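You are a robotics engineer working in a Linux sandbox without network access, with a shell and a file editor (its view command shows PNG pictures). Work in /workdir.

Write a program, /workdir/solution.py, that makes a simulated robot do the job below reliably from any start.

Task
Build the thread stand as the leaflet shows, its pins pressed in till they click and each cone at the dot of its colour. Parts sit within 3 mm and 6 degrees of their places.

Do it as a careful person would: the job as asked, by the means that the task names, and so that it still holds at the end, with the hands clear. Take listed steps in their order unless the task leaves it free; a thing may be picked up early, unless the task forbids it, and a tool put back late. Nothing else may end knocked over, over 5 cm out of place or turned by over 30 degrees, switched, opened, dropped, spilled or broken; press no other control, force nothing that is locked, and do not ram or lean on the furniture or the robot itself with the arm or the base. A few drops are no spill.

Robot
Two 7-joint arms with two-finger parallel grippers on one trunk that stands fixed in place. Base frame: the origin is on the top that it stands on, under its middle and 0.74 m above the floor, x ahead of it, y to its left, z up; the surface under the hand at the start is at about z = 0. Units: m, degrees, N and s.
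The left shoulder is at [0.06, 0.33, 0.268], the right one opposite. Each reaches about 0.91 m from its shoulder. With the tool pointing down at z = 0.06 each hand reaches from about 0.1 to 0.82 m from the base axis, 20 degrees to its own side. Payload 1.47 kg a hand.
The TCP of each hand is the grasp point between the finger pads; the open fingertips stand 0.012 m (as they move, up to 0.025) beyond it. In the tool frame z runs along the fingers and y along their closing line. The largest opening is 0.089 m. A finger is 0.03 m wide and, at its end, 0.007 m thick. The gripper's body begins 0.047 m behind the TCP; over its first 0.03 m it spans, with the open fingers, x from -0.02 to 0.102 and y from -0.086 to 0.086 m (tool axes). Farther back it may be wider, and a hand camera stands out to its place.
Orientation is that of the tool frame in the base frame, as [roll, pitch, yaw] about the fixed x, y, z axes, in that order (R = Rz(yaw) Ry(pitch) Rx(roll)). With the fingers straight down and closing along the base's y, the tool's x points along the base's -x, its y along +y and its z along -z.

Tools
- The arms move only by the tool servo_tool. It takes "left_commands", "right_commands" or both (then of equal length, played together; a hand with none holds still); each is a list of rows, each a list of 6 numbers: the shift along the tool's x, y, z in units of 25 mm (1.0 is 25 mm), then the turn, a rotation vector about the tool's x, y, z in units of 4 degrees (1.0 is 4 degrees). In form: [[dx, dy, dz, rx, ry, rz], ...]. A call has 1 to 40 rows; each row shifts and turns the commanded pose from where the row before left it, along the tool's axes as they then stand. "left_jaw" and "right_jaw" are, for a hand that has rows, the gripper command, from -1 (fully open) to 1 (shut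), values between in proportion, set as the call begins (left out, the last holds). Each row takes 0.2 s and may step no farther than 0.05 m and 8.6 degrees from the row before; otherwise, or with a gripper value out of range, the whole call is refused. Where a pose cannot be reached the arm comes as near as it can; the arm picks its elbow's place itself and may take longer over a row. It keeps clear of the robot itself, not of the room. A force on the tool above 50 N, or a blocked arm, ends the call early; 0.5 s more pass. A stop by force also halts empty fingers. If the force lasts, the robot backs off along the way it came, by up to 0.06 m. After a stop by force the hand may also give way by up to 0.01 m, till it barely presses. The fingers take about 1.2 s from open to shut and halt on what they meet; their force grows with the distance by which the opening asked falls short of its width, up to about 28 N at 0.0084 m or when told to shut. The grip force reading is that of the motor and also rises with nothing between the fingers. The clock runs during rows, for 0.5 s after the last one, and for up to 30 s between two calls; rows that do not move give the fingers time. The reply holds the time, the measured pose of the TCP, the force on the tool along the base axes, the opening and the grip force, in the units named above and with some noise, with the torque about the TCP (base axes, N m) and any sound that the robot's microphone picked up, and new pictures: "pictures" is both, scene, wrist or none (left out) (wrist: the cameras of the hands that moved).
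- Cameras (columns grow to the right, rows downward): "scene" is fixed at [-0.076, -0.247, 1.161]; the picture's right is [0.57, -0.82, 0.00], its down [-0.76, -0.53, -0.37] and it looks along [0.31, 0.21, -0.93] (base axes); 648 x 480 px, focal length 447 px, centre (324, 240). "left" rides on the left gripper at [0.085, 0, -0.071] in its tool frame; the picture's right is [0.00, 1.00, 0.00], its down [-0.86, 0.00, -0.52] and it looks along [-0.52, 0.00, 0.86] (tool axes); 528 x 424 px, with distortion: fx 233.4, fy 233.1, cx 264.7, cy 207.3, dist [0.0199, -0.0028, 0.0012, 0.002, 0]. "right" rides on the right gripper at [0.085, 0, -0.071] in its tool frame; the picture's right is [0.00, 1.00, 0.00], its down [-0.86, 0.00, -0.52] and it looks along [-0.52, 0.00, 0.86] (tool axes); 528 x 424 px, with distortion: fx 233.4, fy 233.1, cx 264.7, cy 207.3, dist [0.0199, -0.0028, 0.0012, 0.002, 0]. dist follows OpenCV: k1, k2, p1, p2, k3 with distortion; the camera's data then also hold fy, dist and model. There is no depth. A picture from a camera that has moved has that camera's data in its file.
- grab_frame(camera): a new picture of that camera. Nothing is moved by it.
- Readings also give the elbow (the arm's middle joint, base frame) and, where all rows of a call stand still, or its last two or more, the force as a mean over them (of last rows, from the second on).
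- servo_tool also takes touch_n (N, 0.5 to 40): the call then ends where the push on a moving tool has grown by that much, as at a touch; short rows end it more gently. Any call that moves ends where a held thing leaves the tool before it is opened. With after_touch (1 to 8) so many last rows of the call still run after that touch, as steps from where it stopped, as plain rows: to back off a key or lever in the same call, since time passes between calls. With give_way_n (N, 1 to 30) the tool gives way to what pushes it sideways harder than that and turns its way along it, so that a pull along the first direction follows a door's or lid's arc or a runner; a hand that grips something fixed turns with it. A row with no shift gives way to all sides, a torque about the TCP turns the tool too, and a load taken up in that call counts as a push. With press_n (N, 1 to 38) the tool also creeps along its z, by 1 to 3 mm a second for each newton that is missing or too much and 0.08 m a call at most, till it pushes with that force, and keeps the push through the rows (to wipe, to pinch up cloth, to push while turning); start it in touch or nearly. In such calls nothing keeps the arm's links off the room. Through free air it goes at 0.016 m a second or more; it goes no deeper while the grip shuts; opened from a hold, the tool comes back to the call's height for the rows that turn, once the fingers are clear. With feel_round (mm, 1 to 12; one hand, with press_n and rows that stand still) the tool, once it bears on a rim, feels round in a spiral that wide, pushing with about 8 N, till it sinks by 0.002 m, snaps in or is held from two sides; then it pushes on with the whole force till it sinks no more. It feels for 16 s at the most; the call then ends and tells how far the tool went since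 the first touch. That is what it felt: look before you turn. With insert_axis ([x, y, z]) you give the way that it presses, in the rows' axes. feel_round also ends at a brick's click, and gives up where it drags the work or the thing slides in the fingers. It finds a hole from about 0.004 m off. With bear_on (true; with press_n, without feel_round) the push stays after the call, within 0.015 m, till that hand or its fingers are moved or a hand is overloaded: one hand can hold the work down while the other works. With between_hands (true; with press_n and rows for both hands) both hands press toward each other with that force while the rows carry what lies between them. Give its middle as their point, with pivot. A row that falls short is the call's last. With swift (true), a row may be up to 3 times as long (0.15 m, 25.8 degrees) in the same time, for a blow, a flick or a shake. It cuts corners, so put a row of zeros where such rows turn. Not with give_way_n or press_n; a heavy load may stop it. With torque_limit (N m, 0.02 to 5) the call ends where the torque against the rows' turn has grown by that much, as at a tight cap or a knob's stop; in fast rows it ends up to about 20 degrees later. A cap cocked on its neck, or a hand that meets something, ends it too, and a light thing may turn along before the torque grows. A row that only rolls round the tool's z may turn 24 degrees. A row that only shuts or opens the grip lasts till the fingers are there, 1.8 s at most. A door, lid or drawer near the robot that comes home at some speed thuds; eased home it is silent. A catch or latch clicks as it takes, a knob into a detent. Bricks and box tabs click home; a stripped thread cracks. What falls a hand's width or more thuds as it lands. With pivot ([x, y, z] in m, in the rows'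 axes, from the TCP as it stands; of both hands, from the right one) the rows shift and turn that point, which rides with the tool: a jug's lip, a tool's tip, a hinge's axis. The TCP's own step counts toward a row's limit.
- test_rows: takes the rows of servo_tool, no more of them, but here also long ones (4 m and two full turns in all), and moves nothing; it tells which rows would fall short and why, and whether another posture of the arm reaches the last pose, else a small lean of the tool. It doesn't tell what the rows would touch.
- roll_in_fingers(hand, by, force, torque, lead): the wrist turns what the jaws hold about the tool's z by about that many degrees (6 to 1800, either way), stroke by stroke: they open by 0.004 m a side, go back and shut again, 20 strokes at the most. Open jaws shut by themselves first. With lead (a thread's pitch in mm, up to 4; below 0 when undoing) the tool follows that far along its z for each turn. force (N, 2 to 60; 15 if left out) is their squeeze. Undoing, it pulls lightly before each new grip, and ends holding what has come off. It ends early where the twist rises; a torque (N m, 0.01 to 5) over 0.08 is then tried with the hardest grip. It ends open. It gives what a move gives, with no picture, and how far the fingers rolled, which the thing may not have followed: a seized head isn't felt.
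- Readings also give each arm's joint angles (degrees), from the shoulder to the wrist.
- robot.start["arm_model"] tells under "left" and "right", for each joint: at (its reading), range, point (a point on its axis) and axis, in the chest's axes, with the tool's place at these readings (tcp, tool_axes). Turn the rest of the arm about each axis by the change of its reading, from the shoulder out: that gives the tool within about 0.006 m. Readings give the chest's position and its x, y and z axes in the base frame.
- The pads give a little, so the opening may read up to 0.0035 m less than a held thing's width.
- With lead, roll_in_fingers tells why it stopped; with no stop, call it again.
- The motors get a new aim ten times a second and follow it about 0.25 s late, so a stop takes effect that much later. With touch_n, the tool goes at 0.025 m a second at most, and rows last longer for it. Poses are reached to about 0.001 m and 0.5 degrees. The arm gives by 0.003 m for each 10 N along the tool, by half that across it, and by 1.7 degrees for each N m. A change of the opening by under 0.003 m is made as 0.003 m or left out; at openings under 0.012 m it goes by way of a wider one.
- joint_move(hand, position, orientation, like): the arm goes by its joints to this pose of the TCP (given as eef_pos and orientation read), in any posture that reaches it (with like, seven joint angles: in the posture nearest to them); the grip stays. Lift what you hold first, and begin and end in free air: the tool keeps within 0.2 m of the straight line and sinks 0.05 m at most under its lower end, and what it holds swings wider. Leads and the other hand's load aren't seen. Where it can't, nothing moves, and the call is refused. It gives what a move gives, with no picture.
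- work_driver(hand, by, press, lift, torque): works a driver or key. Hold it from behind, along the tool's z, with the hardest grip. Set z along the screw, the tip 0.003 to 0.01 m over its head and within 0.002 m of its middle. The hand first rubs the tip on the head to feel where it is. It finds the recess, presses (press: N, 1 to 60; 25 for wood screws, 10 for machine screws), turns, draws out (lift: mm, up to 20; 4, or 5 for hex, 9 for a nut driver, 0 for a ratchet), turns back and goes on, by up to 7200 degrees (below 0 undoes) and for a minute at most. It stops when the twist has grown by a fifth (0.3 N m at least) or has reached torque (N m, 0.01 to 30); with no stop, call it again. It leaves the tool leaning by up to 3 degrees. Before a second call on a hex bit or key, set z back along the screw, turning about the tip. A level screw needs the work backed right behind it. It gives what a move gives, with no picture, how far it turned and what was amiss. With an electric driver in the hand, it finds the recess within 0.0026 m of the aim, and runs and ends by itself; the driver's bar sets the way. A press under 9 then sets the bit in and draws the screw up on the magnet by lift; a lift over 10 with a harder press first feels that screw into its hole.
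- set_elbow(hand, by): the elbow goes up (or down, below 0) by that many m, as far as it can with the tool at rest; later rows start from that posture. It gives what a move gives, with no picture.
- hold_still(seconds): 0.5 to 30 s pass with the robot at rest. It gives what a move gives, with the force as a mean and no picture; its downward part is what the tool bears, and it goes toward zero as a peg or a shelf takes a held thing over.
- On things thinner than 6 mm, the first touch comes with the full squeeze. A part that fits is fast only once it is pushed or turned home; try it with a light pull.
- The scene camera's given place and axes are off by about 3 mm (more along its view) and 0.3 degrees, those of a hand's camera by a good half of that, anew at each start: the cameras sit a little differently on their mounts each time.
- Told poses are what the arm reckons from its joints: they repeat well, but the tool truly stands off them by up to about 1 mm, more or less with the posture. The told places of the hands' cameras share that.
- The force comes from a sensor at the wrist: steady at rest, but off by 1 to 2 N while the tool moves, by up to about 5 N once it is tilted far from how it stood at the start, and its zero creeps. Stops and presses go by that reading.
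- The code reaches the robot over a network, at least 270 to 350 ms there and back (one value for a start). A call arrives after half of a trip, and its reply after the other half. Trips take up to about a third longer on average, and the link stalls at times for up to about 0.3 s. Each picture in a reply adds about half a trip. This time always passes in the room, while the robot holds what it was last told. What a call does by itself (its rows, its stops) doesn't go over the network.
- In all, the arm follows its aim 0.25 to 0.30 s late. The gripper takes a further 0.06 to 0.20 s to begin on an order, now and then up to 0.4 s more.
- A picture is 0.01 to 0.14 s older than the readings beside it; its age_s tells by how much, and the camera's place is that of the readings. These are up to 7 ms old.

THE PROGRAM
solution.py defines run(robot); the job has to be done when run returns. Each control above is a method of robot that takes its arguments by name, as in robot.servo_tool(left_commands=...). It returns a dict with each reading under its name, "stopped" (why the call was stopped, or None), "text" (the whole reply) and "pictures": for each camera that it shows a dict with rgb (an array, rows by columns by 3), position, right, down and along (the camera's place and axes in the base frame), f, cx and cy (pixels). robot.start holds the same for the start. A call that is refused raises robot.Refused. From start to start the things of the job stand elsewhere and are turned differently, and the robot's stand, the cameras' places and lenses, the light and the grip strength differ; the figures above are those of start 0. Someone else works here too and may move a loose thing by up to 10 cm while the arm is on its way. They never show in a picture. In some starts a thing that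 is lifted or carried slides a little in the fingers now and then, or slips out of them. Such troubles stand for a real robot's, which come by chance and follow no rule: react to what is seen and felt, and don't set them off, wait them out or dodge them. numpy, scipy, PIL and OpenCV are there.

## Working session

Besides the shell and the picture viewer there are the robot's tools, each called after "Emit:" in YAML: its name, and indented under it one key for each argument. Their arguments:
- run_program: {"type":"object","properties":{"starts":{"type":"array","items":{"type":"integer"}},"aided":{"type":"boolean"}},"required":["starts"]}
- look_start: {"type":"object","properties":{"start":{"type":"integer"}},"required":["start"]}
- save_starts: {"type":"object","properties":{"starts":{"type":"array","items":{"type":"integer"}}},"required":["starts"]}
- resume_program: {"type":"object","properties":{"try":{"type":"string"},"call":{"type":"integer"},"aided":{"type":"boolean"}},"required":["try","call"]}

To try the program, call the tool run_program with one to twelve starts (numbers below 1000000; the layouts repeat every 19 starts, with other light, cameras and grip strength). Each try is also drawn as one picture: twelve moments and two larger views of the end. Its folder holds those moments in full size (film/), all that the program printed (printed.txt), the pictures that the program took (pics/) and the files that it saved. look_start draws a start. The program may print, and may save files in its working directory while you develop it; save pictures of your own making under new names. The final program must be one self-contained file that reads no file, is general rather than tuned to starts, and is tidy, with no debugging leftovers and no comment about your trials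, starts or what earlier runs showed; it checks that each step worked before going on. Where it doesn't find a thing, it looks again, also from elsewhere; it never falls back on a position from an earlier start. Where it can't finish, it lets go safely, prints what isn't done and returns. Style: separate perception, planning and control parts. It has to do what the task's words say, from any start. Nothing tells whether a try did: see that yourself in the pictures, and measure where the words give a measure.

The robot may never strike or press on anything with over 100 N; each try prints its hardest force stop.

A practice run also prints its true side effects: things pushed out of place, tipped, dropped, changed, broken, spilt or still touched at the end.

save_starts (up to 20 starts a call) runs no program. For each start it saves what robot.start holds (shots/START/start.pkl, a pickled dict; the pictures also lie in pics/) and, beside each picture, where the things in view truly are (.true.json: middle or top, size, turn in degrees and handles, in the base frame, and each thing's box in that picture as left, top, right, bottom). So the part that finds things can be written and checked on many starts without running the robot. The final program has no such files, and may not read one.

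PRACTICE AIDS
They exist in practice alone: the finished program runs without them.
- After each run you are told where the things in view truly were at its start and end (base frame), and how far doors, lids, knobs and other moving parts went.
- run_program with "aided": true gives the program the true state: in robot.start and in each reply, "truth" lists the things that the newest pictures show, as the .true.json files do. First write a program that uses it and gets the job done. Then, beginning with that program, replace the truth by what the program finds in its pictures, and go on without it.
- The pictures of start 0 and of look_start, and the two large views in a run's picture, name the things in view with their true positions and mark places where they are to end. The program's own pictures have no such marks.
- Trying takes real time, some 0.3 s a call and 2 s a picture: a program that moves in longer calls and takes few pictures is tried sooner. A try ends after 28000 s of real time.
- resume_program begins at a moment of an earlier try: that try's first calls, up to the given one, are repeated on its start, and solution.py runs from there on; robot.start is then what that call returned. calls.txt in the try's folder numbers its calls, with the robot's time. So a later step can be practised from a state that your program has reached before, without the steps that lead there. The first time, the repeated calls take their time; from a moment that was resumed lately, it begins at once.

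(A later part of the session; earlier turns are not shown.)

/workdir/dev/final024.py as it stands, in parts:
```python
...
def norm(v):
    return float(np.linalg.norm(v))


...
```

View /workdir/view/a.png

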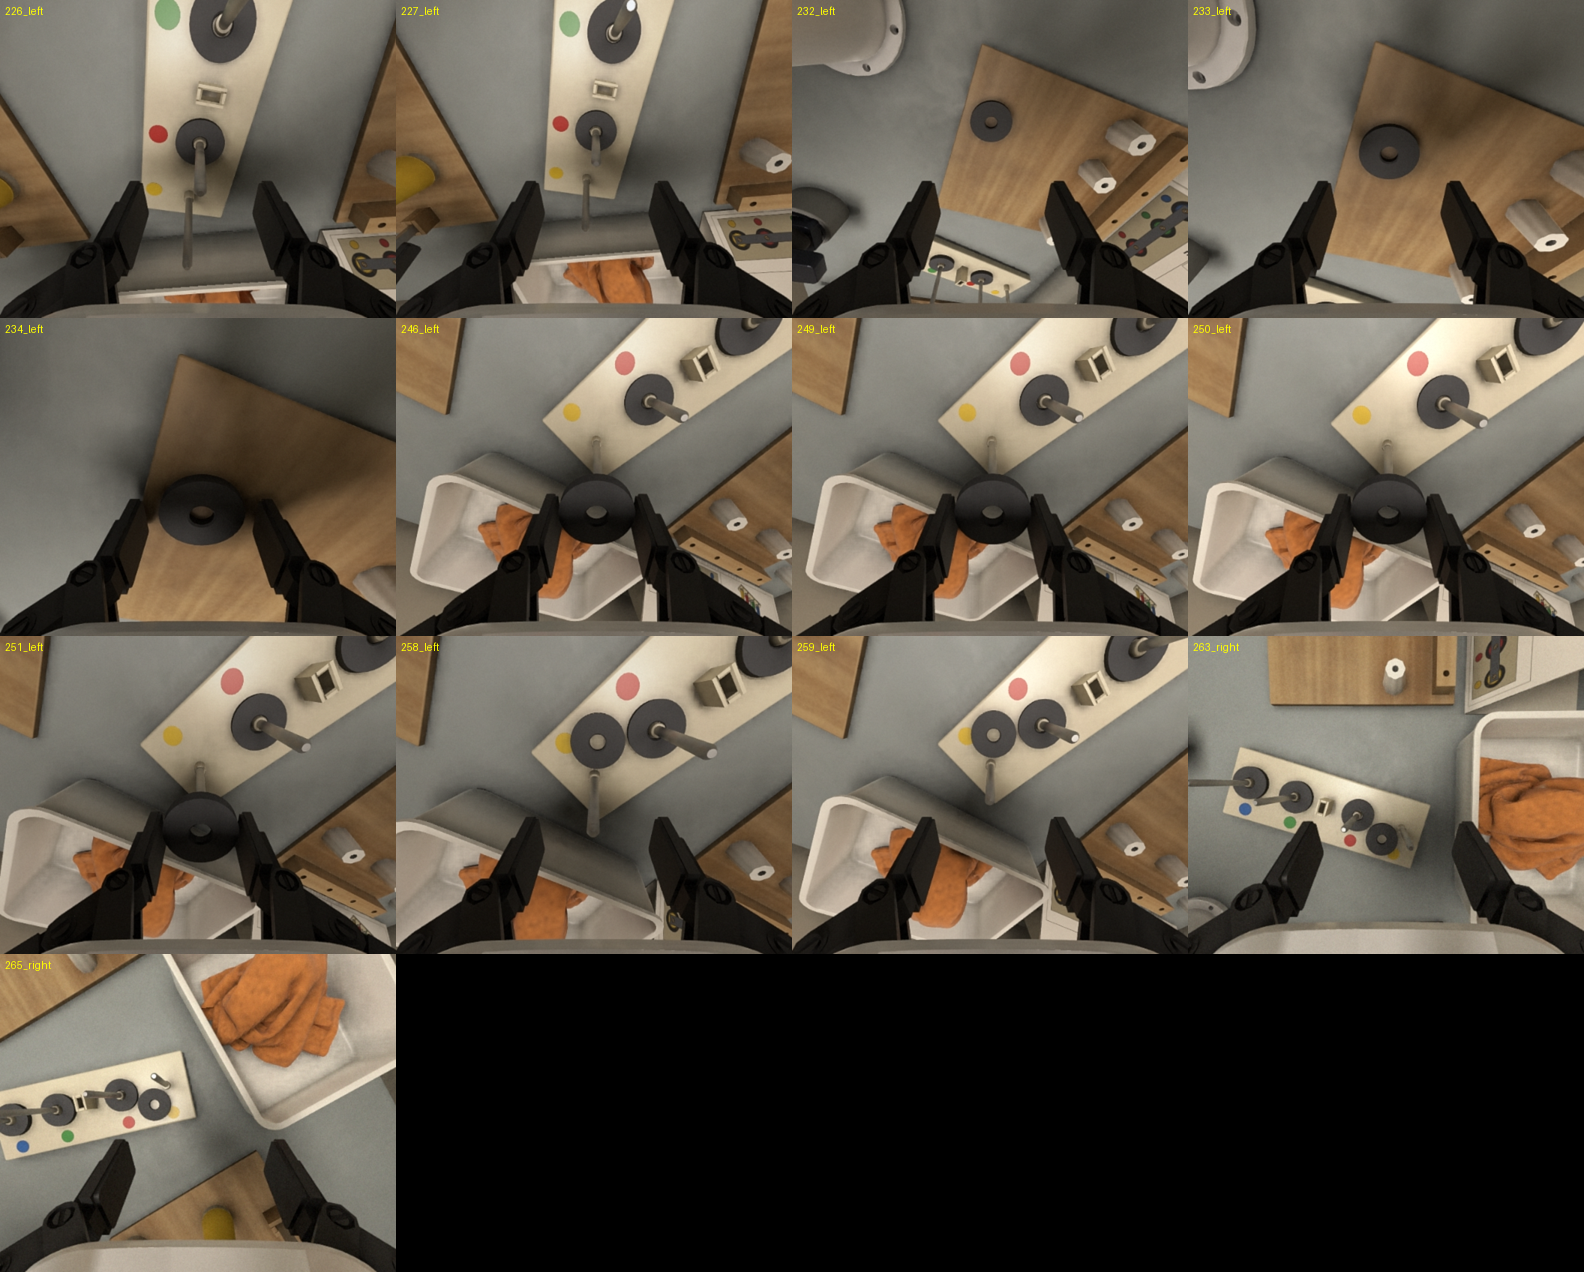

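```bash
cd /workdir; cat dev/trace.py; cat dev/tr.sh; grep -n "felt pad\|refit_held\|held" runs/023_start137/trace.txt | sed -n 1,5p
```

```text
np.set_printoptions(suppress=True,linewidth=160,precision=1)
def _wrap(owner,name,show):
    f=getattr(owner,name) if not isinstance(owner,dict) else owner[name]
    def g(*a,**k):
        r=f(*a,**k)
        try:
            m=show(r,*a,**k)
            if m: print('   .',_now(),name,m)
        except Exception as e: print('   . show',name,repr(e))
        return r
    if isinstance(owner,dict): owner[name]=g
    else: setattr(owner,name,g)
_R=[None]
_init=_Rec.__init__
def _i(s,r): _init(s,r); _R[0]=s
_Rec.__init__=_i
def _now(): return f'#{len(_R[0].log)-1}'
def _true(name,p,r=0.04):
    T=[e[2] for e in _R[0].log if isinstance(e[2],dict)][-1].get('truth') or []; T=T.get('things',T) if isinstance(T,dict) else T
    T=[t for t in T if t['name'].endswith(name) and norm(p-t['centre'])<r]
    return min(T,key=lambda t:norm(p-t['centre'])) if T else None
def _tt(t):
    T=_true(t.kind.name,t.middle); return f" TRUE{(T['centre']-t.middle)*1e3} t{T['tilt']}" if T else ''
def _t(t): return f'{t.kind.name}/{t.rest[:2]} {t.middle*1e3} s{t.support:.2f}/{t.seen}'
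_wrap(globals(),'fit_mount',lambda r,v,*a: f'{len(v)} views {r[0].p*1e3} {rotvec_of(r[0].R)*1e3} s{r[1].support:.2f} base {r[1].pose.p*1e3}')
_wrap(Scene,'spot',lambda r,s,v,kind,*a: '; '.join(_t(t) for t in s.loose if t.kind is kind))
_wrap(Scene,'spot_fixture',lambda r,s,v,kind,*a: f'{kind.name} {r and s.fixtures[kind].pose.p*1e3}')
_wrap(Scene,'sight_base',lambda r,s,*a: f'{(s.base.inv()@r.pose.p)*1e3} s{r.support:.2f}/{r.seen}')
_wrap(Scene,'sight_top',lambda r,s,*a: f'{r*1e3}')
_wrap(Scene,'sight_built',lambda r,s,v,t: f'{t.kind.name} {len(v)}v d{(r.middle-t.middle)*1e3} tilt {angle_between(r.pose.axis,EZ):.1f} s{r.support:.2f}/{r.seen}'+_tt(t.placed(s.base)))
_wrap(Arm,'feel_to',lambda r,a,t,f,*x,**k: f'{f}N left {r*1e3:.1f} z {a.pose.p[2]:.4f} F{a.readings[a.hand+"_force"]} w{a.opening}'+' click'*a.heard_click)
_wrap(Arm,'feel_round',lambda r,a,*x: ' | '.join(l[:70] for l in a.readings['text'].splitlines() if 'since' in l or l.startswith(('stopped','heard'))))
_wrap(Handler,'close_on',lambda r,b,a,t,g: f'{a.hand} w{a.opening} g{a.readings[a.hand+"_grip_force"]} lean {g.lean:.0f} hold {np.array(g.hold.point)*1e3} play {g.play}')
_wrap(Handler,'hand_over',lambda r,b,a: f'{a.hand} {r}')
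_wrap(Handler,'put_down',lambda r,b,a: f'{b.survey.lost[-1][1]*1e3}')
_wrap(Crew,'post_watcher',lambda r,c,a,p,*x: f'{(r.pose@CAMERA_AT-p)*1e3 if r else None}')
_wrap(Crew,'begin',lambda r,c,a,s,*x: f'{a.hand} cost {s.cost:.1f} q{np.degrees(a.q).round()}')
def _held(r,v,t,fr,*a):
    d=fr.inv()@r.pose@t.pose.inv()@fr
    return f'{t.kind.name} d{d.p*1e3} r{np.degrees(rotvec_of(d.R))} foot{(r.pose.p-t.pose.p)*1e3} s{r.support:.2f}/{r.seen}'+_tt(r)
_wrap(globals(),'refit_held',_held)
_refit=refit
def refit(views,thing,*a,**k):
    import sys
    r=_refit(views,thing,*a,**k); n=sys._getframe(1).f_code.co_name
    if n in ('take',): print('   .',_now(),n,_t(r),'d',(r.middle-thing.middle)*1e3)
    return r
_sl=Scene.sight_loose
def _sl2(s,v,t,*a):
    import sys
    r=_sl(s,v,t,*a)
    if sys._getframe(1).f_code.co_name=='sight': print('   .',_now(),'sight',_t(r),'d',(r.middle-t.middle)*1e3,f'up{r.pose.axis[2]:.2f}'+_tt(r))
    return r
Scene.sight_loose=_sl2
_wrap(Scene,'confirm',lambda r,s,v,h: len(v)>1 and f'{len(v)}v hint {_t(h)} -> '+(_t(s.loose[-1] if s.loose[-1].rest in h.kind.rests else max([t for t in s.loose if t.kind is h.kind and t.rest in h.kind.rests],key=lambda t:t.support)) if r else 'no'))
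_wrap(Builder,'gauge',lambda r,b,a,s: f'hold {np.array(a.grip.hold.point)*1e3}')
_wrap(Handler,'shove',lambda r,b,t: _t(t))
_wrap(Scene,'adjust_board',lambda r,s,v,k: f'{k.name} {s.fixtures[k].pose.p*1e3}')
_wrap(Builder,'has_fallen_into_place',lambda r,*a: r and 'yes')
grep -v "sight_base\|begin \|post_watcher\|^  File\|^    \|^Trace\|^$\|^During\|truth #[0-9]* \[\]\| spot \|REFUSED\|<run_path>" /workdir/runs/$1/trace.txt | sed 's/^   \. //; s/spool //g; s/ (stopped in.*//; s/overlocking //' | cut -c1-${2:-130}
8:   . #30 spot felt pad/st [245.6 411.1  13.2] s0.97/51; felt pad/st [333.4 411.1  13. ] s0.93/105; felt pad/st [333.4 521.3  13. ] s0.93/123; felt pad/st [245.3 521.4  13. ] s0.92/127
28:   . #52 refit_held spool pin d[ 1.4 -0.3  0.2] r[ 0.1  0.2 -0. ] foot[-1.6  0.1 -0.2] s0.75/126
49:   . #76 refit_held spool pin d[ 0.6 -0.1 -0. ] r[-0.2 -0.1 -0. ] foot[-0.5 -0.   0. ] s0.76/123
51:   . #80 feel_round the left tool went since the first touch: [0.0009, 0.0012, -0.0047] | heard: snap | stopped in row 3 (left hand): it sank and bears again, or is held from
70:   . #101 refit_held spool pin d[-0.1 -0.3  0.2] r[ 0.2  0.2 -0. ] foot[-0.3 -0.4 -0.2] s0.77/128
```

```bash
cd /workdir/dev; cat p3c_find.py
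```

```text
# =====================================================================================
# Perception: finding things on the table
# =====================================================================================

RUN_ON = 0.6  # how much edges that run on past a rod's ends count against it


class TopView:
    """The edges of several pictures, laid onto level planes over a patch of the table."""

    def __init__(self, views, low, high, cell):
        self.views, self.cell = views, cell
        self.grid = np.stack(np.meshgrid(np.arange(low[0], high[0], cell), np.arange(low[1], high[1], cell),
                                         indexing="ij"), -1).astype(np.float32)
        self._planes = {}

    def image_of(self, view, z):
        """A view's logarithmic colours on the plane at a height, and which cells it shows."""
        points = np.dstack([self.grid[::4, ::4], np.full(self.grid[::4, ::4].shape[:2], z)])
        sparse = np.dstack([view.project(points), unit(view.pose.p - points)[..., 2]]).astype(np.float32)
        rows, columns = np.indices(self.grid.shape[:2], np.float32) / 4
        u, v, steepness = cv2.split(cv2.remap(sparse, columns, rows, cv2.INTER_LINEAR, borderMode=cv2.BORDER_REPLICATE))
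        seen = (cv2.remap(view.clear, u, v, cv2.INTER_NEAREST) > 0) & (steepness > 0.5)
        blur = 0.4 * self.cell * view.focal[0] / max(view.pose.p[2] - z, 0.05)
        return cv2.remap(cv2.GaussianBlur(np.log(view.rgb + 20), (0, 0), blur), u, v, cv2.INTER_LINEAR), seen

    def _edges_of(self, view, z):
        image, seen = self.image_of(view, z)
        image = cv2.GaussianBlur(image, (0, 0), 0.7)
        gx, gy = cv2.Sobel(image, cv2.CV_32F, 0, 1, scale=1 / 8), cv2.Sobel(image, cv2.CV_32F, 1, 0, scale=1 / 8)
        xx, yy, xy = (cv2.transform(product, np.full((1, 3), 1 / 3)) for product in (gx * gx, gy * gy, gx * gy))
        energy = xx + yy + np.float32(0.015 ** 2)
        planes = [(xx - yy) / energy, 2 * xy / energy]
        for tone in (BRIGHT, WARM):
            sx, sy = cv2.transform(gx, tone[None]), cv2.transform(gy, tone[None])
            length = np.sqrt(sx * sx + sy * sy + np.float32(0.025 ** 2))
            planes += [sx / length, sy / length]
        return np.stack(planes + [np.ones_like(energy)]) * seen

    def planes(self, z):
        """Doubled edge direction, slope of brightness and slope of warmth at a height, as means over the views."""
        level = round(z / 0.0045)
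        if level not in self._planes:
            total = sum(self._edges_of(view, 0.0045 * level) for view in self.views)
            self._planes[level] = total[:-1] / np.maximum(total[-1], 1)
        return self._planes[level]

    def scores(self, outline, most=56):
        """How well the outline, seen from above, fits with its origin over each cell."""
        points, along, outward, visible = outline.seen_from(vec(0, 0, 10))
        chosen = np.flatnonzero(visible & (np.abs(along[:, 2]) < 0.5))
        chosen = chosen[np.linspace(0, len(chosen) - 1, min(most, len(chosen))).round().astype(int)]
        total = np.zeros(self.grid.shape[:2], np.float32)
        for k in chosen:
            normal = unit(vec(along[k, 1], -along[k, 0]))
            nx, ny = normal if normal @ outward[k, :2] > 0 else -normal
            bright, warm = outline.tone[k] @ BRIGHT, outline.tone[k] @ WARM
            weights = (0, 0, -bright * nx, -bright * ny, -warm * nx, -warm * ny) if outline.tone[k].any() else (
                nx * nx - ny * ny, 2 * nx * ny)
            shift = np.round(points[k, :2] / self.cell).astype(int)
            source, target = (tuple(slice(max(s * d, 0), max(size + min(s * d, 0), 0))
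                                    for d, size in zip(shift, total.shape)) for s in (1, -1))
            for plane, weight in zip(self.planes(points[k, 2]), weights):
                if abs(weight) > 0.01 and total[target].size:
                    cv2.scaleAdd(plane[source], weight, total[target], total[target])
        return total / len(chosen)

    def peaks(self, kind, poses, count):
        """The best places of a kind of thing that stands in one of the poses, shifted over the patch."""
        best, which = np.full(self.grid.shape[:2], -1, np.float32), np.zeros(self.grid.shape[:2], int)
        for index, pose in enumerate(poses):
            score = self.scores(kind.outline.moved(pose))
            if kind.beyond:
                score -= RUN_ON * np.maximum(self.scores(kind.beyond.moved(pose)), 0)
            which[score > best] = index
            best = np.maximum(best, score)
        tops = np.argwhere((best == ndimage.maximum_filter(best, 7)) & (best > 0.2))
        tops = tops[np.argsort(-best[tuple(tops.T)])[:count]]
        return [poses[which[i, j]].shifted(vec(*self.grid[i, j], 0)) for i, j in tops]


def headings_for(kind, rest):
    """The turns about the vertical under which a thing at rest has to be looked for."""
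    if kind.is_round and rest != "lying":
        return [0.0]
    span = {BASE: 2 * np.pi, HOLDER: 2 * np.pi, CONE: 2 * np.pi}.get(kind, 2 * np.pi if rest == "on edge" else np.pi)
    turns = np.arange(0, span, 2.5 * kind.cell / kind.half_length)
    return turns[turns < 0.9] - 0.45 if kind in (PIN_BOARD, CONE_BOARD) else turns


def frame_of(thing):
    """A level frame in a resting thing's middle, with x along a lying one."""
    x, y, _ = thing.pose.R @ thing.kind.rests.get(thing.rest, Pose()).R[0]
    return Pose(thing.middle, rot_z(np.arctan2(y, x)))


def laid_flat(thing, level):
    """The thing as it rests if nothing but one level bears it."""
    pose = Pose(R=frame_of(thing).R) @ thing.kind.rests[thing.rest]
    shift = thing.middle - pose @ vec(0, 0, thing.kind.height / 2)
    return replace(thing, pose=pose.shifted(vec(*shift[:2], level)))


def play_of(thing, shift, rise, tilt):
    """Prior spread of a resting thing's pose in its frame; a round one does not turn about its axis."""
    play = vec(shift, shift, rise, tilt, tilt, shift / thing.kind.half_length)
    if thing.kind.is_round:
        play[3 if thing.rest == "lying" else 5] = 0
    return play


def refit(views, thing, shift, rise=0.0005, screens=(), outline=None, tilt=0.0):
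    """The thing, fitted to the views from where it is thought to be."""
    depth = min(norm(view.pose.p - thing.middle) for view in views)
    reaches = np.geomspace(np.clip(1.5 * shift * views[0].focal[0] / depth, 2, 10), 1.5, 3)
    fit = fit_outline(views, outline or thing.kind.outline, thing.pose, play_of(thing, shift, rise, tilt),
                      frame_of(thing), reaches, screens)
    return replace(thing, pose=fit.pose, support=fit.support, seen=fit.seen)


def shifts(size):
    return [vec(x, y, 0, 0, 0, 0) * size for x, y in ((0, 0), (1, 0), (-1, 0), (0, 1), (0, -1))]


def tilts(angle, rise=0.0):
    return [np.roll(start, 3) + vec(0, 0, rise * start.any(), 0, 0, 0) for start in shifts(angle)]


def likeliest(favourite, rivals, margin):
    """The favourite among some fits, unless a rival has that much more support."""
    return max([favourite, *rivals], key=lambda thing: thing.support + margin * (thing is favourite))


def weight_of(fit, bonus=0.0):
    """How much speaks for a fit, against others of which more or less is in view."""
    return fit.seen * (fit.support - 0.3 + bonus)


def refit_widely(views, thing, frame, play, starts, screens=()):
    """Fits a thing that may have slid or tipped, from several `starts` (changes about `frame`).

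    The first start is the likeliest; another has to fit clearly better."""
    fits = [fit_outline(views, thing.kind.outline, nudged(thing.pose, start, frame), play, frame, (4, 3, 2, 1.5),
                        screens) for start in starts if not start[play == 0].any()]
    best = max(fits, key=lambda fit: weight_of(fit, 0.08 * (fit is fits[0])))
    return replace(thing, pose=best.pose, support=best.support, seen=best.seen)


def refit_held(views, thing, frame, screens=()):
    """Fits a held part, which can only slide and turn between the pads; `frame` has the tool's axes there.

    A pin that was found lying may be the other way round."""
    lengthwise, play = frame.R.T @ thing.pose.axis, vec(0.0012, 0.0008, 0.002, 0.01, 0.04, 0.01)
    lever = np.linalg.norm(thing.pose @ thing.kind.hull[:, :3] - frame.p, axis=1).max()
    turns = [0] + [side * turn for turn in np.arange(0, 0.27, min(0.0045 / lever, 0.12))[1:] for side in (-1, 1)]
    starts = [vec(*(slide * lengthwise), 0, turn, 0) for slide in (0, -0.005, 0.005) for turn in turns]
    best = refit_widely(views, thing, frame, play, starts, screens)
    if thing.kind is PIN and thing.rest == "lying":
        best = likeliest(best, [refit_widely(views, best.end_for_end(), frame, play, starts[:1])], 0.04)
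    return best


def candidates(views, kind, rest, low, high, count):
    """Rough places where a thing of this kind may rest in a patch of the table."""
    top = TopView(views, low - kind.half_length, high + kind.half_length, kind.cell)
    level = 0.0045 if kind.height else 0.0
    poses = [Pose((0, 0, level), rot_z(turn)) @ kind.rests[rest] for turn in headings_for(kind, rest)]
    found = [Thing(kind, pose.raised(-level), rest) for pose in top.peaks(kind, poses, 2 * count)]
    return [thing for thing in found if (low < thing.middle[:2]).all() and (thing.middle[:2] < high).all()][:count]


def shine_of(image):
    """How well a pin along the rows fits at each cell (1 mm): a grey shine between two dark rims, that ends with it."""
    image = cv2.blur(image, (7, 1))
    bright, warm, is_seen = image[..., 0], image[..., 1], image[..., 2] > 0.99
    rims = np.where(is_seen, bright, np.float32(99))
    shine = np.clip((bright - np.maximum(np.roll(rims, 4, 0), np.roll(rims, -4, 0))) / 0.1, 0, 1)
    shine *= is_seen & (warm < 0.17)
    ends = cv2.blur(shine, (21, 1))
    return cv2.blur(shine, (81, 1)) - RUN_ON * np.maximum(np.roll(ends, 63, 1), np.roll(ends, -63, 1))


def lying_pins(view, centre, radius):
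    """Rough places of pins that lie around a point, with their shine as their support."""
    top = TopView([view], centre[:2] - radius - 0.06, centre[:2] + radius + 0.06, 0.001)
    image, seen = top.image_of(view, 0.009)
    image = np.dstack([(image - np.log(view.tint)) @ np.column_stack([BRIGHT, WARM]), seen]).astype(np.float32)
    middle = (np.array(image.shape[1::-1]) - 1) / 2
    for turn in range(0, 180, 3):
        matrix = cv2.getRotationMatrix2D(middle.tolist(), turn, 1)
        score = shine_of(cv2.warpAffine(image, matrix, image.shape[1::-1]))
        for row, column in np.argwhere((score == cv2.dilate(score, np.ones((7, 61)))) & (score > 0.25)):
            y, x = cv2.invertAffineTransform(matrix) @ vec(column, row, 1) * 0.001 + top.grid[0, 0, ::-1]
            pose = Pose((x, y, 0.0045), rot_z(np.radians(90 - turn))) @ PIN.rests["lying"]
            yield Thing(PIN, pose, "lying", float(score[row, column]))


def lying_masts(view, centre, radius):
    """Rough places of a mast that lies around a point."""
    for rest in MAST.rests:
        for guess in candidates([view], MAST, rest, centre[:2] - radius, centre[:2] + radius, 5):
            yield less_run_on([view], refit([view], replace(guess, pose=guess.pose.raised(0.0045)), 0.004))


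def less_run_on(views, rod, screens=()):
    """The rod, with less support as far as its edges run on past either end."""
    beyond = rod.kind.beyond
    ends = [support_of(views, beyond[side * beyond.point[:, 2] > 0], rod.pose, screens) for side in (-1, 1)]
    return replace(rod, support=rod.support - RUN_ON * max(max(end.support - 0.2, 0) for end in ends))


def shows_both_sides(views, rod, screens):
    """Whether one of the views shows a pin's two flanks; a mast has edges enough to need no such proof."""
    flanks = [rod.kind.outline[side * rod.kind.outline.radius > 0.004] for side in (-1, 1)]
    fits = [[support_of([view], flank, rod.pose, screens) for flank in flanks] for view in views]
    return rod.kind is MAST or any(a.support + b.support > 0.84 and a.seen + b.seen >= 16 for a, b in fits)


def slid_to_level(view, rod, level):
    """A lying rod, moved along the line of sight until it lies on a level."""
    sight = rod.middle - view.pose.p
    return replace(rod, pose=rod.pose.shifted(sight * (laid_flat(rod, level).middle - rod.middle)[2] / sight[2]))


def crossed(sightings):
    """The rod behind two (view, rod) sightings, each of which is right but for its distance; None if there is none."""
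    eyes, rods = [view.pose.p for view, _ in sightings], [rod for _, rod in sightings]
    sights = [rod.middle - eye for eye, rod in zip(eyes, rods)]
    normals = [unit(np.cross(rod.pose.axis, sight)) for sight, rod in zip(sights, rods)]
    axis = np.cross(*normals)
    if norm(axis) < 0.3:
        return None
    middles = [eyes[i] + sights[i] * (normals[k] @ (eyes[k] - eyes[i])) / (normals[k] @ sights[i])
               for i, k in ((0, 1), (1, 0))]
    axis = unit(axis * (axis @ rods[0].pose.axis))
    if norm(middles[0] - middles[1]) > 0.025 or abs(axis[2]) > 0.6:
        return None
    turn = rot_between(rods[0].pose.axis, axis) @ rods[0].pose.R
    return replace(rods[0], pose=Pose(np.mean(middles, 0) - axis * rods[0].kind.height / 2, turn))


def ways_to_lie(rod):
    """A lying rod in each of the ways that look alike from afar: turned, or slid along itself."""
    if rod.kind is PIN:
        turned = rod.end_for_end()
    else:
        other, = (rest for rest in rod.kind.rests if rest != rod.rest)
        roll = Pose(R=rod.kind.rests[rod.rest].R.T @ rod.kind.rests[other].R)
        turned = replace(rod, pose=rod.pose @ roll, rest=other)
    return [replace(way, pose=way.pose @ Pose(slide * EZ)) for way in (rod, turned)
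            for slide in (0, -0.004, 0.004, -0.008, 0.008, -0.012, 0.012)]


def hue_gap(a, b):
    return np.abs((a - b + 180) % 360 - 180)


def colours_of(views, surface, pose):
    """The colours of a surface's points, wherever a view shows them."""
    colours = [np.zeros((0, 3))]
    for view in views:
        points, _, _, visible = surface.seen_from(pose.inv() @ view.pose.p)
        points = (pose @ points)[visible]
        points = points[view.shows(points)]
        if len(points):
            colours.append(view.colours(view.project(points)) / view.tint)
    return np.concatenate(colours).astype(np.float32)


def hue_of(colours, least_saturation):
    """The hue (degrees) that most of the colours share, or None."""
    if len(colours) < 5:
        return None
    hues, saturations, _ = cv2.cvtColor(np.maximum(colours, 0)[None], cv2.COLOR_RGB2HSV)[0].T
    alike = (hue_gap(hues[:, None], hues) < 15) & (saturations > least_saturation)
    best = np.argmax(alike.sum(1))
    return float(hues[best]) if alike[best].mean() > 0.55 else None
```

```bash
cd /workdir/dev; cat p5_control.py
```

```text
# =====================================================================================
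# Control: one arm with its hand and camera
# =====================================================================================


class Slipped(Stuck):
    """The held part has left the fingers."""

    def __init__(self, arm):
        super().__init__(f"the {arm.held.kind.name} has slipped out of the {arm.hand} hand")
        self.arm = arm


def rows_between(a, b, step):
    """Rows for servo_tool that carry the tool straight from one pose to another."""
    count = max(1, int(np.ceil(max(norm(b.p - a.p) / step, a.turn_to(b) / 7))))
    poses = [a.toward(b, i / count) for i in range(count + 1)]
    moves = [before.inv() @ after for before, after in zip(poses, poses[1:])]
    return [[*(move.p / 0.025).tolist(), *(np.degrees(rotvec_of(move.R)) / 4).tolist()] for move in moves]


class Arm:
    """Moves one arm. `readings` is the robot's latest reply, shared by both arms."""

    def __init__(self, robot, hand, readings):
        self.robot, self.hand, self.readings = robot, hand, readings
        self.aim = self.pose
        self.mount, self.tint = Pose(), 1.0
        self.held = self.grip = None
        self.heard_click = False

    @property
    def pose(self):
        turn = Rotation.from_euler("xyz", self.readings[f"{self.hand}_orientation"], degrees=True)
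        return Pose(self.readings[f"{self.hand}_eef_pos"], turn.as_matrix())

    @property
    def q(self):
        return joints_from(self.hand, self.readings[f"{self.hand}_joint angles"])

    @property
    def opening(self):
        return self.readings[f"{self.hand}_opening"]

    def grips(self, width):
        """Whether the fingers press on something of about that width."""
        return self.opening > 0.45 * width and self.readings[f"{self.hand}_grip_force"] > 0.8

    @property
    def load(self):
        """The held part, in the base frame."""
        return self.held and replace(self.held, pose=self.pose @ self.grip.pose.inv())

    @property
    def grip_frame(self):
        """The tool's axes at the place where the part is held."""
        return Pose(self.load.pose @ vec(*self.grip.hold.point), self.pose.R)

    def correct_grip(self, seen):
        """Takes note that the held part has been seen or felt in another pose."""
        hold = replace(self.grip.hold, point=tuple(seen.inv() @ self.grip_frame.p))
        self.grip = replace(self.grip, hold=hold, pose=seen.inv() @ self.pose)

    def hull(self, loaded=True):
        spheres = hand_spheres(self.opening)
        if self.held and loaded:
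            return np.vstack([spheres, moved_spheres(self.grip.pose.inv(), self.held.kind.hull)])
        return spheres

    def spheres(self, loaded=True):
        return arm_spheres(self.hand, self.q, self.hull(loaded))

    def _take(self, reply):
        self.readings.update(reply)
        self.heard_click |= any(line.startswith("heard") and ("snap" in line or "click" in line)
                                for line in reply["text"].splitlines())
        if reply["stopped"] or norm(self.pose.p - self.aim.p) > 0.004:
            self.aim = self.pose
        if self.held and not self.grips(self.grip.hold.width):
            raise Slipped(self)
        return reply

    def servo(self, target, step=0.03, opening=None, wait=0, **options):
        """Runs the tool straight to a pose and returns the reply."""
        rows = rows_between(self.aim, target, max(step, norm(target.p - self.aim.p) / 36)) + [[0.0] * 6] * wait
        options[f"{self.hand}_commands"] = rows
        if opening is not None:
            options[f"{self.hand}_jaw"] = float(np.clip(1 - 2 * opening / FULL_OPENING, -1, 1))
        reply = self.robot.servo_tool(**options)
        self.aim = target
        return self._take(reply)

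    def move(self, target, step=0.03, **options):
        """A straight move through free air, which has to arrive; a hand that was pressing may need a second go."""
        for _ in range(2):
            stopped = self.servo(target, step, **options)["stopped"]
            if stopped:
                raise Stuck(f"the {self.hand} hand did not get where it should ({stopped})")
            if norm(self.pose.p - target.p) < 0.006:
                return
        raise Stuck(f"the {self.hand} hand does not reach where it should")

    def feel_to(self, target, force, step=0.005, **options):
        """Moves until the hand meets something; returns how much of the way is left."""
        way = unit(target.p - self.aim.p)
        self.servo(target, step, touch_n=force, **options)
        return float((target.p - self.pose.p) @ way)

    def feel_round(self, reach, force):
        """Feels for a hole below the held part and pushes the part into it; tells whether it was found."""
        down, height = (self.pose.R.T @ -EZ).tolist(), self.pose.p[2]
        stopped = self.servo(self.aim, wait=2, press_n=force, feel_round=reach, insert_axis=down)["stopped"]
        self.aim = self.pose
        return self.heard_click or "sank" in (stopped or "") or height - self.pose.p[2] > 0.004

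    def holds_fast(self):
        """Whether the held part withstands a light pull."""
        return self.feel_to(self.aim.raised(0.03), 7, 0.003) > 0.015

    def close(self, kind, width):
        """Shuts the fingers on a part, but only lightly on felt; tells whether they hold it."""
        for _ in range(2):
            if not self.servo(self.aim, opening=width - 0.006 if kind is PAD else 0.0, wait=2)["stopped"]:
                break
        return self.grips(width) and 0.75 * width - 0.002 < self.opening < width + 0.008

    def release(self):
        opening = self.grip.opening
        self.held = self.grip = None
        self.servo(self.aim, opening=opening, wait=1)

    def swing_to(self, q):
        """Goes by the joints to a posture, in smaller steps where the robot refuses a large one.

        False if the arm ends in another posture."""
        target = tool_pose(self.hand, q)
        try:
            reply = self.robot.joint_move(
                hand=self.hand, position=target.p.tolist(), like=joints_as_read(self.hand, q).tolist(),
                orientation=Rotation.from_matrix(target.R).as_euler("xyz", degrees=True).tolist())
        except self.robot.Refused:
            if np.abs(self.q - q).max() > 0.15:
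                return self.swing_to((self.q + q) / 2) and self.swing_to(q)
            self.move(target)
        else:
            self.aim = target
            if self._take(reply)["stopped"]:
                raise Stuck(f"the {self.hand} arm was stopped ({reply['stopped']})")
        return np.abs(self.q - q).max() < 0.35
```

```bash
cd /workdir; grep -h "refit_held felt" runs/02[123]_*/trace.txt | sed 's/.*felt pad //' | python3 -c "
import sys,re,numpy as np
D=[]
for l in sys.stdin:
    m=re.findall(r'\[([^\]]*)\]',l); d=[float(x) for x in m[0].split()]; r=[float(x) for x in m[1].split()]; s=re.search(r's([\d.]+)/(\d+)',l)
    D.append(d+r+[float(s[1])])
D=np.array(D); np.set_printoptions(precision=1,suppress=True,linewidth=150)
print(len(D)); print(np.percentile(D,[0,5,25,50,75,95,100],axis=0))
print(D[np.linalg.norm(D[:,:3],axis=1)>4])
"; grep -n -A14 "close_on.*w0.0[45]" runs/023_start137/trace.txt | grep -v "sight_base" | sed -n 1,30p | cut -c1-150
```

```text
144
[[ -8.2  -2.2  -1.3  -1.3 -11.7  -0.1   0.4]
 [ -6.   -1.3  -0.3  -0.7  -5.3   0.    0.4]
 [ -5.3  -0.3   5.3  -0.1  -4.6  -0.    0.6]
 [ -4.6   0.2   5.9  -0.   -4.1   0.    0.6]
 [ -3.9   0.6   6.3   0.2  -3.7   0.    0.7]
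 [  0.3   1.2   7.3   0.5   0.7   0.    0.7]
 [  1.5   1.4  11.6   1.3   1.8   0.1   0.8]]
[[ -4.4   0.2   5.3  -0.   -4.1   0.    0.7]
 [ -4.3   0.4   5.6  -0.   -4.1  -0.    0.6]
 [ -4.4   0.1   6.    0.1  -4.2   0.    0.6]
 [ -5.2   0.8   8.8   0.1  -4.4   0.    0.7]
 [ -4.7  -1.7   6.2   0.3  -5.    0.    0.7]
 [ -4.3  -1.2   6.5   0.   -5.2   0.    0.6]
 [ -5.8  -1.4   6.4   0.3  -4.6   0.    0.6]
 [ -5.2  -2.2   6.9   0.1  -5.8   0.    0.6]
 [ -3.2  -0.1   2.7   0.   -0.2  -0.    0.4]
 [ -5.5  -0.5   6.1   0.2  -5.1   0.    0.7]
 [ -4.3  -1.    5.2   0.2  -3.4   0.    0.6]
 [ -3.6  -1.2   5.9  -0.1  -4.1  -0.    0.6]
 [ -3.9  -0.1   5.3   0.2  -4.4   0.    0.6]
 [ -4.5  -0.8   5.9   0.1  -4.2   0.    0.7]
 [ -4.4  -0.9   5.    0.2  -4.1   0.    0.6]
 [ -4.8   1.    6.3   0.1  -4.3   0.    0.6]
 [ -4.1   1.2   6.   -0.1  -4.1  -0.    0.6]
 [ -4.5   1.    5.7   0.   -4.6   0.    0.7]
 [ -4.8   0.5   5.8   0.2  -4.6   0.    0.7]
 [ -5.4   1.4   6.3   0.2  -3.9   0.    0.6]
 [ -6.2   1.3   6.7  -0.1  -4.4  -0.    0.6]
 [ -5.   -0.5   5.7   0.1  -4.2   0.    0.7]
 [ -5.3  -0.5   5.7  -0.1  -3.5  -0.    0.6]
 [ -5.8  -0.3   4.4   0.3  -3.4   0.    0.6]
 [ -4.7  -0.9   5.8   0.1  -3.7   0.    0.6]
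 [ -4.6  -0.1   6.3  -0.3  -4.3  -0.    0.7]
 [ -4.4   0.5   5.9  -0.1  -4.6  -0.    0.7]
 [ -5.    0.3   7.1  -0.2  -4.7  -0.    0.8]
 [ -5.   -0.4   6.3   0.1  -4.1   0.    0.6]
 [ -5.4  -0.7   5.6  -0.2  -4.2  -0.    0.7]
 [ -5.3   0.7   7.7   0.1  -4.6   0.    0.7]
 [ -3.7   1.4   5.8  -0.   -3.6  -0.    0.5]
 [ -4.    0.1   6.6  -0.2  -4.   -0.    0.6]
 [ -3.6   0.8   5.9  -0.4  -3.1  -0.    0.5]
 [ -4.5  -0.6   5.8  -0.   -4.5  -0.    0.7]
 [ -5.4  -0.8   6.   -0.1  -4.6  -0.    0.7]
 [ -5.5  -1.3   6.    0.4  -4.9   0.    0.7]
 [ -5.5  -1.3   7.1   0.5  -5.9   0.    0.7]
 [ -5.9  -1.2   6.2  -0.   -4.9  -0.    0.6]
 [ -8.2   0.5   7.5   0.1  -4.6   0.    0.7]
 [ -5.3   0.2   6.5  -0.   -5.   -0.    0.7]
 [ -2.1   0.6   5.7   0.   -3.9   0.    0.6]
 [ -2.5  -0.1   6.6  -0.1  -3.7  -0.    0.7]
 [ -5.5  -0.6   6.9   0.1  -5.5   0.    0.7]
 [ -4.6   0.7   6.2  -0.2  -4.6  -0.    0.6]
 [ -5.8   0.5   5.8  -0.4  -4.   -0.    0.7]
 [ -4.3  -0.4   6.   -0.3  -4.2  -0.    0.6]
 [ -4.7  -1.    5.4  -0.1  -3.6  -0.    0.6]
 [ -3.7   0.1   4.4  -0.2  -3.4  -0.    0.6]
 [ -3.7   0.1   6.6  -0.   -4.9  -0.    0.7]
 [ -3.2  -0.2   5.8   0.   -4.5   0.    0.6]
 [ -5.4   0.3   6.7   0.2  -4.5   0.    0.7]
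 [ -5.4   1.2   7.3   0.   -5.6  -0.    0.6]
 [ -5.7  -1.8   6.2   0.4  -4.6   0.    0.7]
 [ -3.9  -1.6   6.5   0.2  -5.    0.    0.7]
 [ -3.8  -1.    9.7  -1.   -4.2  -0.1   0.5]
 [ -6.    0.1   6.3   0.3  -4.    0.    0.6]
 [ -4.7   1.2   4.5  -0.5  -2.6  -0.    0.6]
 [ -5.9   0.6   6.1  -0.1  -4.2  -0.    0.7]
 [ -5.2   0.9   5.4  -0.5  -4.   -0.    0.7]
 [ -4.6   0.5   5.7  -0.1  -3.6  -0.    0.6]
 [ -4.   -1.2   6.3   0.2  -3.3   0.    0.6]
 [ -5.3  -1.4   4.8   0.4  -3.1   0.    0.6]
 [ -4.6   0.1   5.6  -0.1  -4.2  -0.    0.7]
 [ -5.6   0.3   6.5  -0.   -4.3  -0.    0.7]
 [ -4.5   0.3   6.   -0.2  -3.9  -0.    0.7]
 [ -4.7   0.3   5.8   0.2  -4.1   0.    0.6]
 [ -3.7   0.9   5.3   0.   -4.    0.    0.7]
 [ -4.4  -0.2   6.   -0.   -4.6  -0.    0.6]
 [ -5.3   1.1   6.6   0.   -4.6   0.    0.6]
 [ -5.4   0.8   6.4  -0.1  -5.2  -0.    0.6]
 [ -2.8   0.2   4.1  -0.4  -3.9  -0.    0.5]
 [ -5.8  -0.2   5.6  -0.2  -4.   -0.    0.7]
 [ -5.3   0.4   5.4   0.7  -4.6   0.    0.7]
 [ -4.8  -0.    5.6   0.1  -4.6   0.    0.6]
 [ -8.    0.5  11.6   0.6 -11.7   0.1   0.7]
 [ -4.    0.4   6.    0.1  -3.9   0.    0.7]
 [ -3.5   0.6   5.2  -0.1  -3.3  -0.    0.6]
 [ -4.8   0.9   7.   -0.4  -4.9  -0.    0.7]
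 [ -5.3   0.9   6.    0.3  -4.7   0.    0.7]
 [ -4.8   0.    6.   -0.   -4.1   0.    0.6]
 [ -5.5  -0.2   7.1   0.4  -5.3   0.    0.6]
 [ -4.4   0.7   6.   -0.   -4.7  -0.    0.6]
 [ -4.   -0.2   5.1   0.1  -4.    0.    0.6]
 [ -4.6   0.    5.8   0.1  -5.1   0.    0.7]
 [ -5.8   0.7   7.6  -0.1  -5.3  -0.    0.6]
 [ -5.9  -0.9   6.   -0.2  -4.9  -0.    0.7]
 [ -4.3   0.4   5.5   0.1  -3.6   0.    0.6]
 [ -5.2   0.4   5.4  -0.1  -4.   -0.    0.7]
 [ -4.8  -0.1   6.3   0.2  -4.3   0.    0.7]
 [ -4.    0.8   5.3  -0.   -3.8  -0.    0.7]
 [ -5.2   0.    5.9  -0.1  -3.8  -0.    0.7]
 [ -5.1   0.1   5.9  -0.3  -4.8  -0.    0.7]
 [ -4.4   1.2   6.1  -0.   -3.9  -0.    0.6]
 [ -4.    0.6   5.6   0.   -4.    0.    0.6]
 [ -4.1   0.7   6.2  -0.1  -4.9  -0.    0.7]
 [ -5.3  -0.3   6.1  -0.   -4.5   0.    0.6]
 [ -3.7   0.5   5.7  -0.2  -3.9  -0.    0.6]
 [ -2.9  -0.6   4.    0.5  -2.5   0.    0.5]
 [ -5.   -0.3   5.5   0.2  -4.4   0.    0.5]
 [ -3.4   0.7   6.2   0.2  -4.1   0.    0.6]
 [ -4.3  -0.    5.2   0.1  -4.3   0.    0.6]
 [ -2.3   0.1   3.9  -0.5  -2.9  -0.    0.6]
 [ -5.2  -0.6   5.1   0.2  -4.2   0.    0.7]
 [ -4.9  -0.6   5.9   0.3  -4.1   0.    0.7]
 [ -5.4   0.3   5.9   0.1  -4.2   0.    0.6]
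 [ -4.3   1.1   5.6  -0.2  -4.2  -0.    0.6]
 [ -6.   -0.2   6.1   0.2  -4.3   0.    0.7]
 [ -6.9   0.9   5.9   0.   -5.2   0.    0.7]
 [ -5.1   1.4   6.4  -0.   -4.8  -0.    0.6]
 [ -5.6   0.7   7.    0.   -4.4   0.    0.6]
 [ -5.2  -0.4   5.4  -0.2  -3.8  -0.    0.6]
 [ -3.3   0.6   3.5   0.2  -3.2   0.    0.6]
 [ -4.    0.5   6.4  -0.   -5.   -0.    0.7]
 [ -4.6   0.5   5.9  -0.1  -4.1  -0.    0.7]
 [ -5.    0.2   5.5   0.1  -4.2   0.    0.7]
 [ -7.3   0.4   9.4   0.5  -9.3   0.    0.8]
 [ -5.1  -0.3   5.2   0.4  -4.    0.    0.6]
 [ -5.7   0.3   6.4  -0.1  -4.3  -0.    0.7]
 [ -4.6   1.1   5.7  -0.2  -4.3  -0.    0.7]
 [ -4.9   1.4   6.2   0.   -3.9  -0.    0.6]
 [ -6.9   0.7   5.5  -0.1  -3.8  -0.    0.6]
 [ -4.8  -0.4   6.   -0.   -3.7  -0.    0.7]
 [ -4.5  -0.2   6.5  -0.2  -4.   -0.    0.7]
 [ -5.4  -0.    6.1  -0.3  -4.4  -0.    0.7]
 [ -4.4   0.4   5.   -0.8  -3.8  -0.    0.6]]
120:   . #164 close_on left w0.0492 g3.0 lean 0 hold [0. 0. 4.] play 0.018
121-   . #167 begin left cost 1.1 q[-126.  -37.   46.   31. -150.  -63.   -4.]
126-   . #172 refit_held felt pad d[-5.9 -0.9  6. ] r[-0.2 -4.9 -0. ] foot[-1.7 -6.1 -6. ] s0.70/102
127-   . #175 feel_to 5N left -0.2 z 0.1359 F[-0.3, -0.2, -0.1] w0.0492
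128-   . #176 feel_to 5N left -0.7 z 0.0744 F[-0.5, -0.3, 0.0] w0.0492
130-   . #179 sight_built felt pad 2v d[-0.1 -0.8  0.8] tilt 1.5 s0.84/84
131-felt pad 1: done
132-   . #185 begin left cost 1.4 q[  9. -34.   7.  23.   4.  56.   3.]
133-   . #186 sight felt pad/st [332.8 410.6  13.3] s0.96/41 d [-0.6 -0.4  0.3] up1.00
134-   . #187 sight felt pad/st [332.8 410.7  13.7] s0.94/84 d [0.1 0.  0.4] up1.00
--
137:   . #189 close_on left w0.0496 g4.1 lean 0 hold [0. 0. 4.] play 0.018
138-   . #191 begin left cost 0.6 q[-42. -40.  -6.  21.  -4.  60.  -7.]
143-   . #196 refit_held felt pad d[-4.3  0.4  5.5] r[ 0.1 -3.6  0. ] foot[-3.8  2.4 -5.5] s0.62/98
144-   . #199 feel_to 5N left -0.1 z 0.1355 F[-0.4, -0.2, 0.1] w0.0496
145-   . #200 feel_to 5N left -0.3 z 0.0743 F[-0.4, -0.3, -0.2] w0.0496
147-   . #203 sight_built felt pad 2v d[-0.7  0.3  0.6] tilt 0.8 s0.79/83
148-felt pad 2: done
149-   . #204 begin left cost 0.6 q[  5. -25.  29.  32.  15.  55.  -7.]
150-   . #205 sight felt pad/st [332.4 521.1  13.1] s0.98/42 d [-1.  -0.2  0.1] up1.00
151-   . #206 sight felt pad/st [332.5 521.   13. ] s0.95/84 d [ 0.1 -0.1 -0.1] up1.00
--
154:   . #208 close_on left w0.0488 g3.5 lean 0 hold [0. 0. 4.] play 0.018
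155-   . #210 begin left cost 0.5 q[-22. -16. -19.  38.  -7.  54.  21.]
160-   . #215 refit_held felt pad d[-5.2  0.4  5.4] r[-0.1 -4.  -0. ] foot[-3.3  4.4 -5.3] s0.67/102
161-   . #218 feel_to 5N left -0.2 z 0.1352 F[-0.4, -0.3, -0.4] w0.0488
162-   . #219 feel_to 5N left -0.2 z 0.0742 F[-0.1, -0.1, -0.4] w0.0488
164-   . #222 sight_built felt pad 2v d[-0.   0.5  1.5] tilt 0.8 s0.76/82
165-felt pad 3: done
166-   . #223 begin left cost 0.8 q[ 45. -39.   1.  20.   1.  58.  16.]
```

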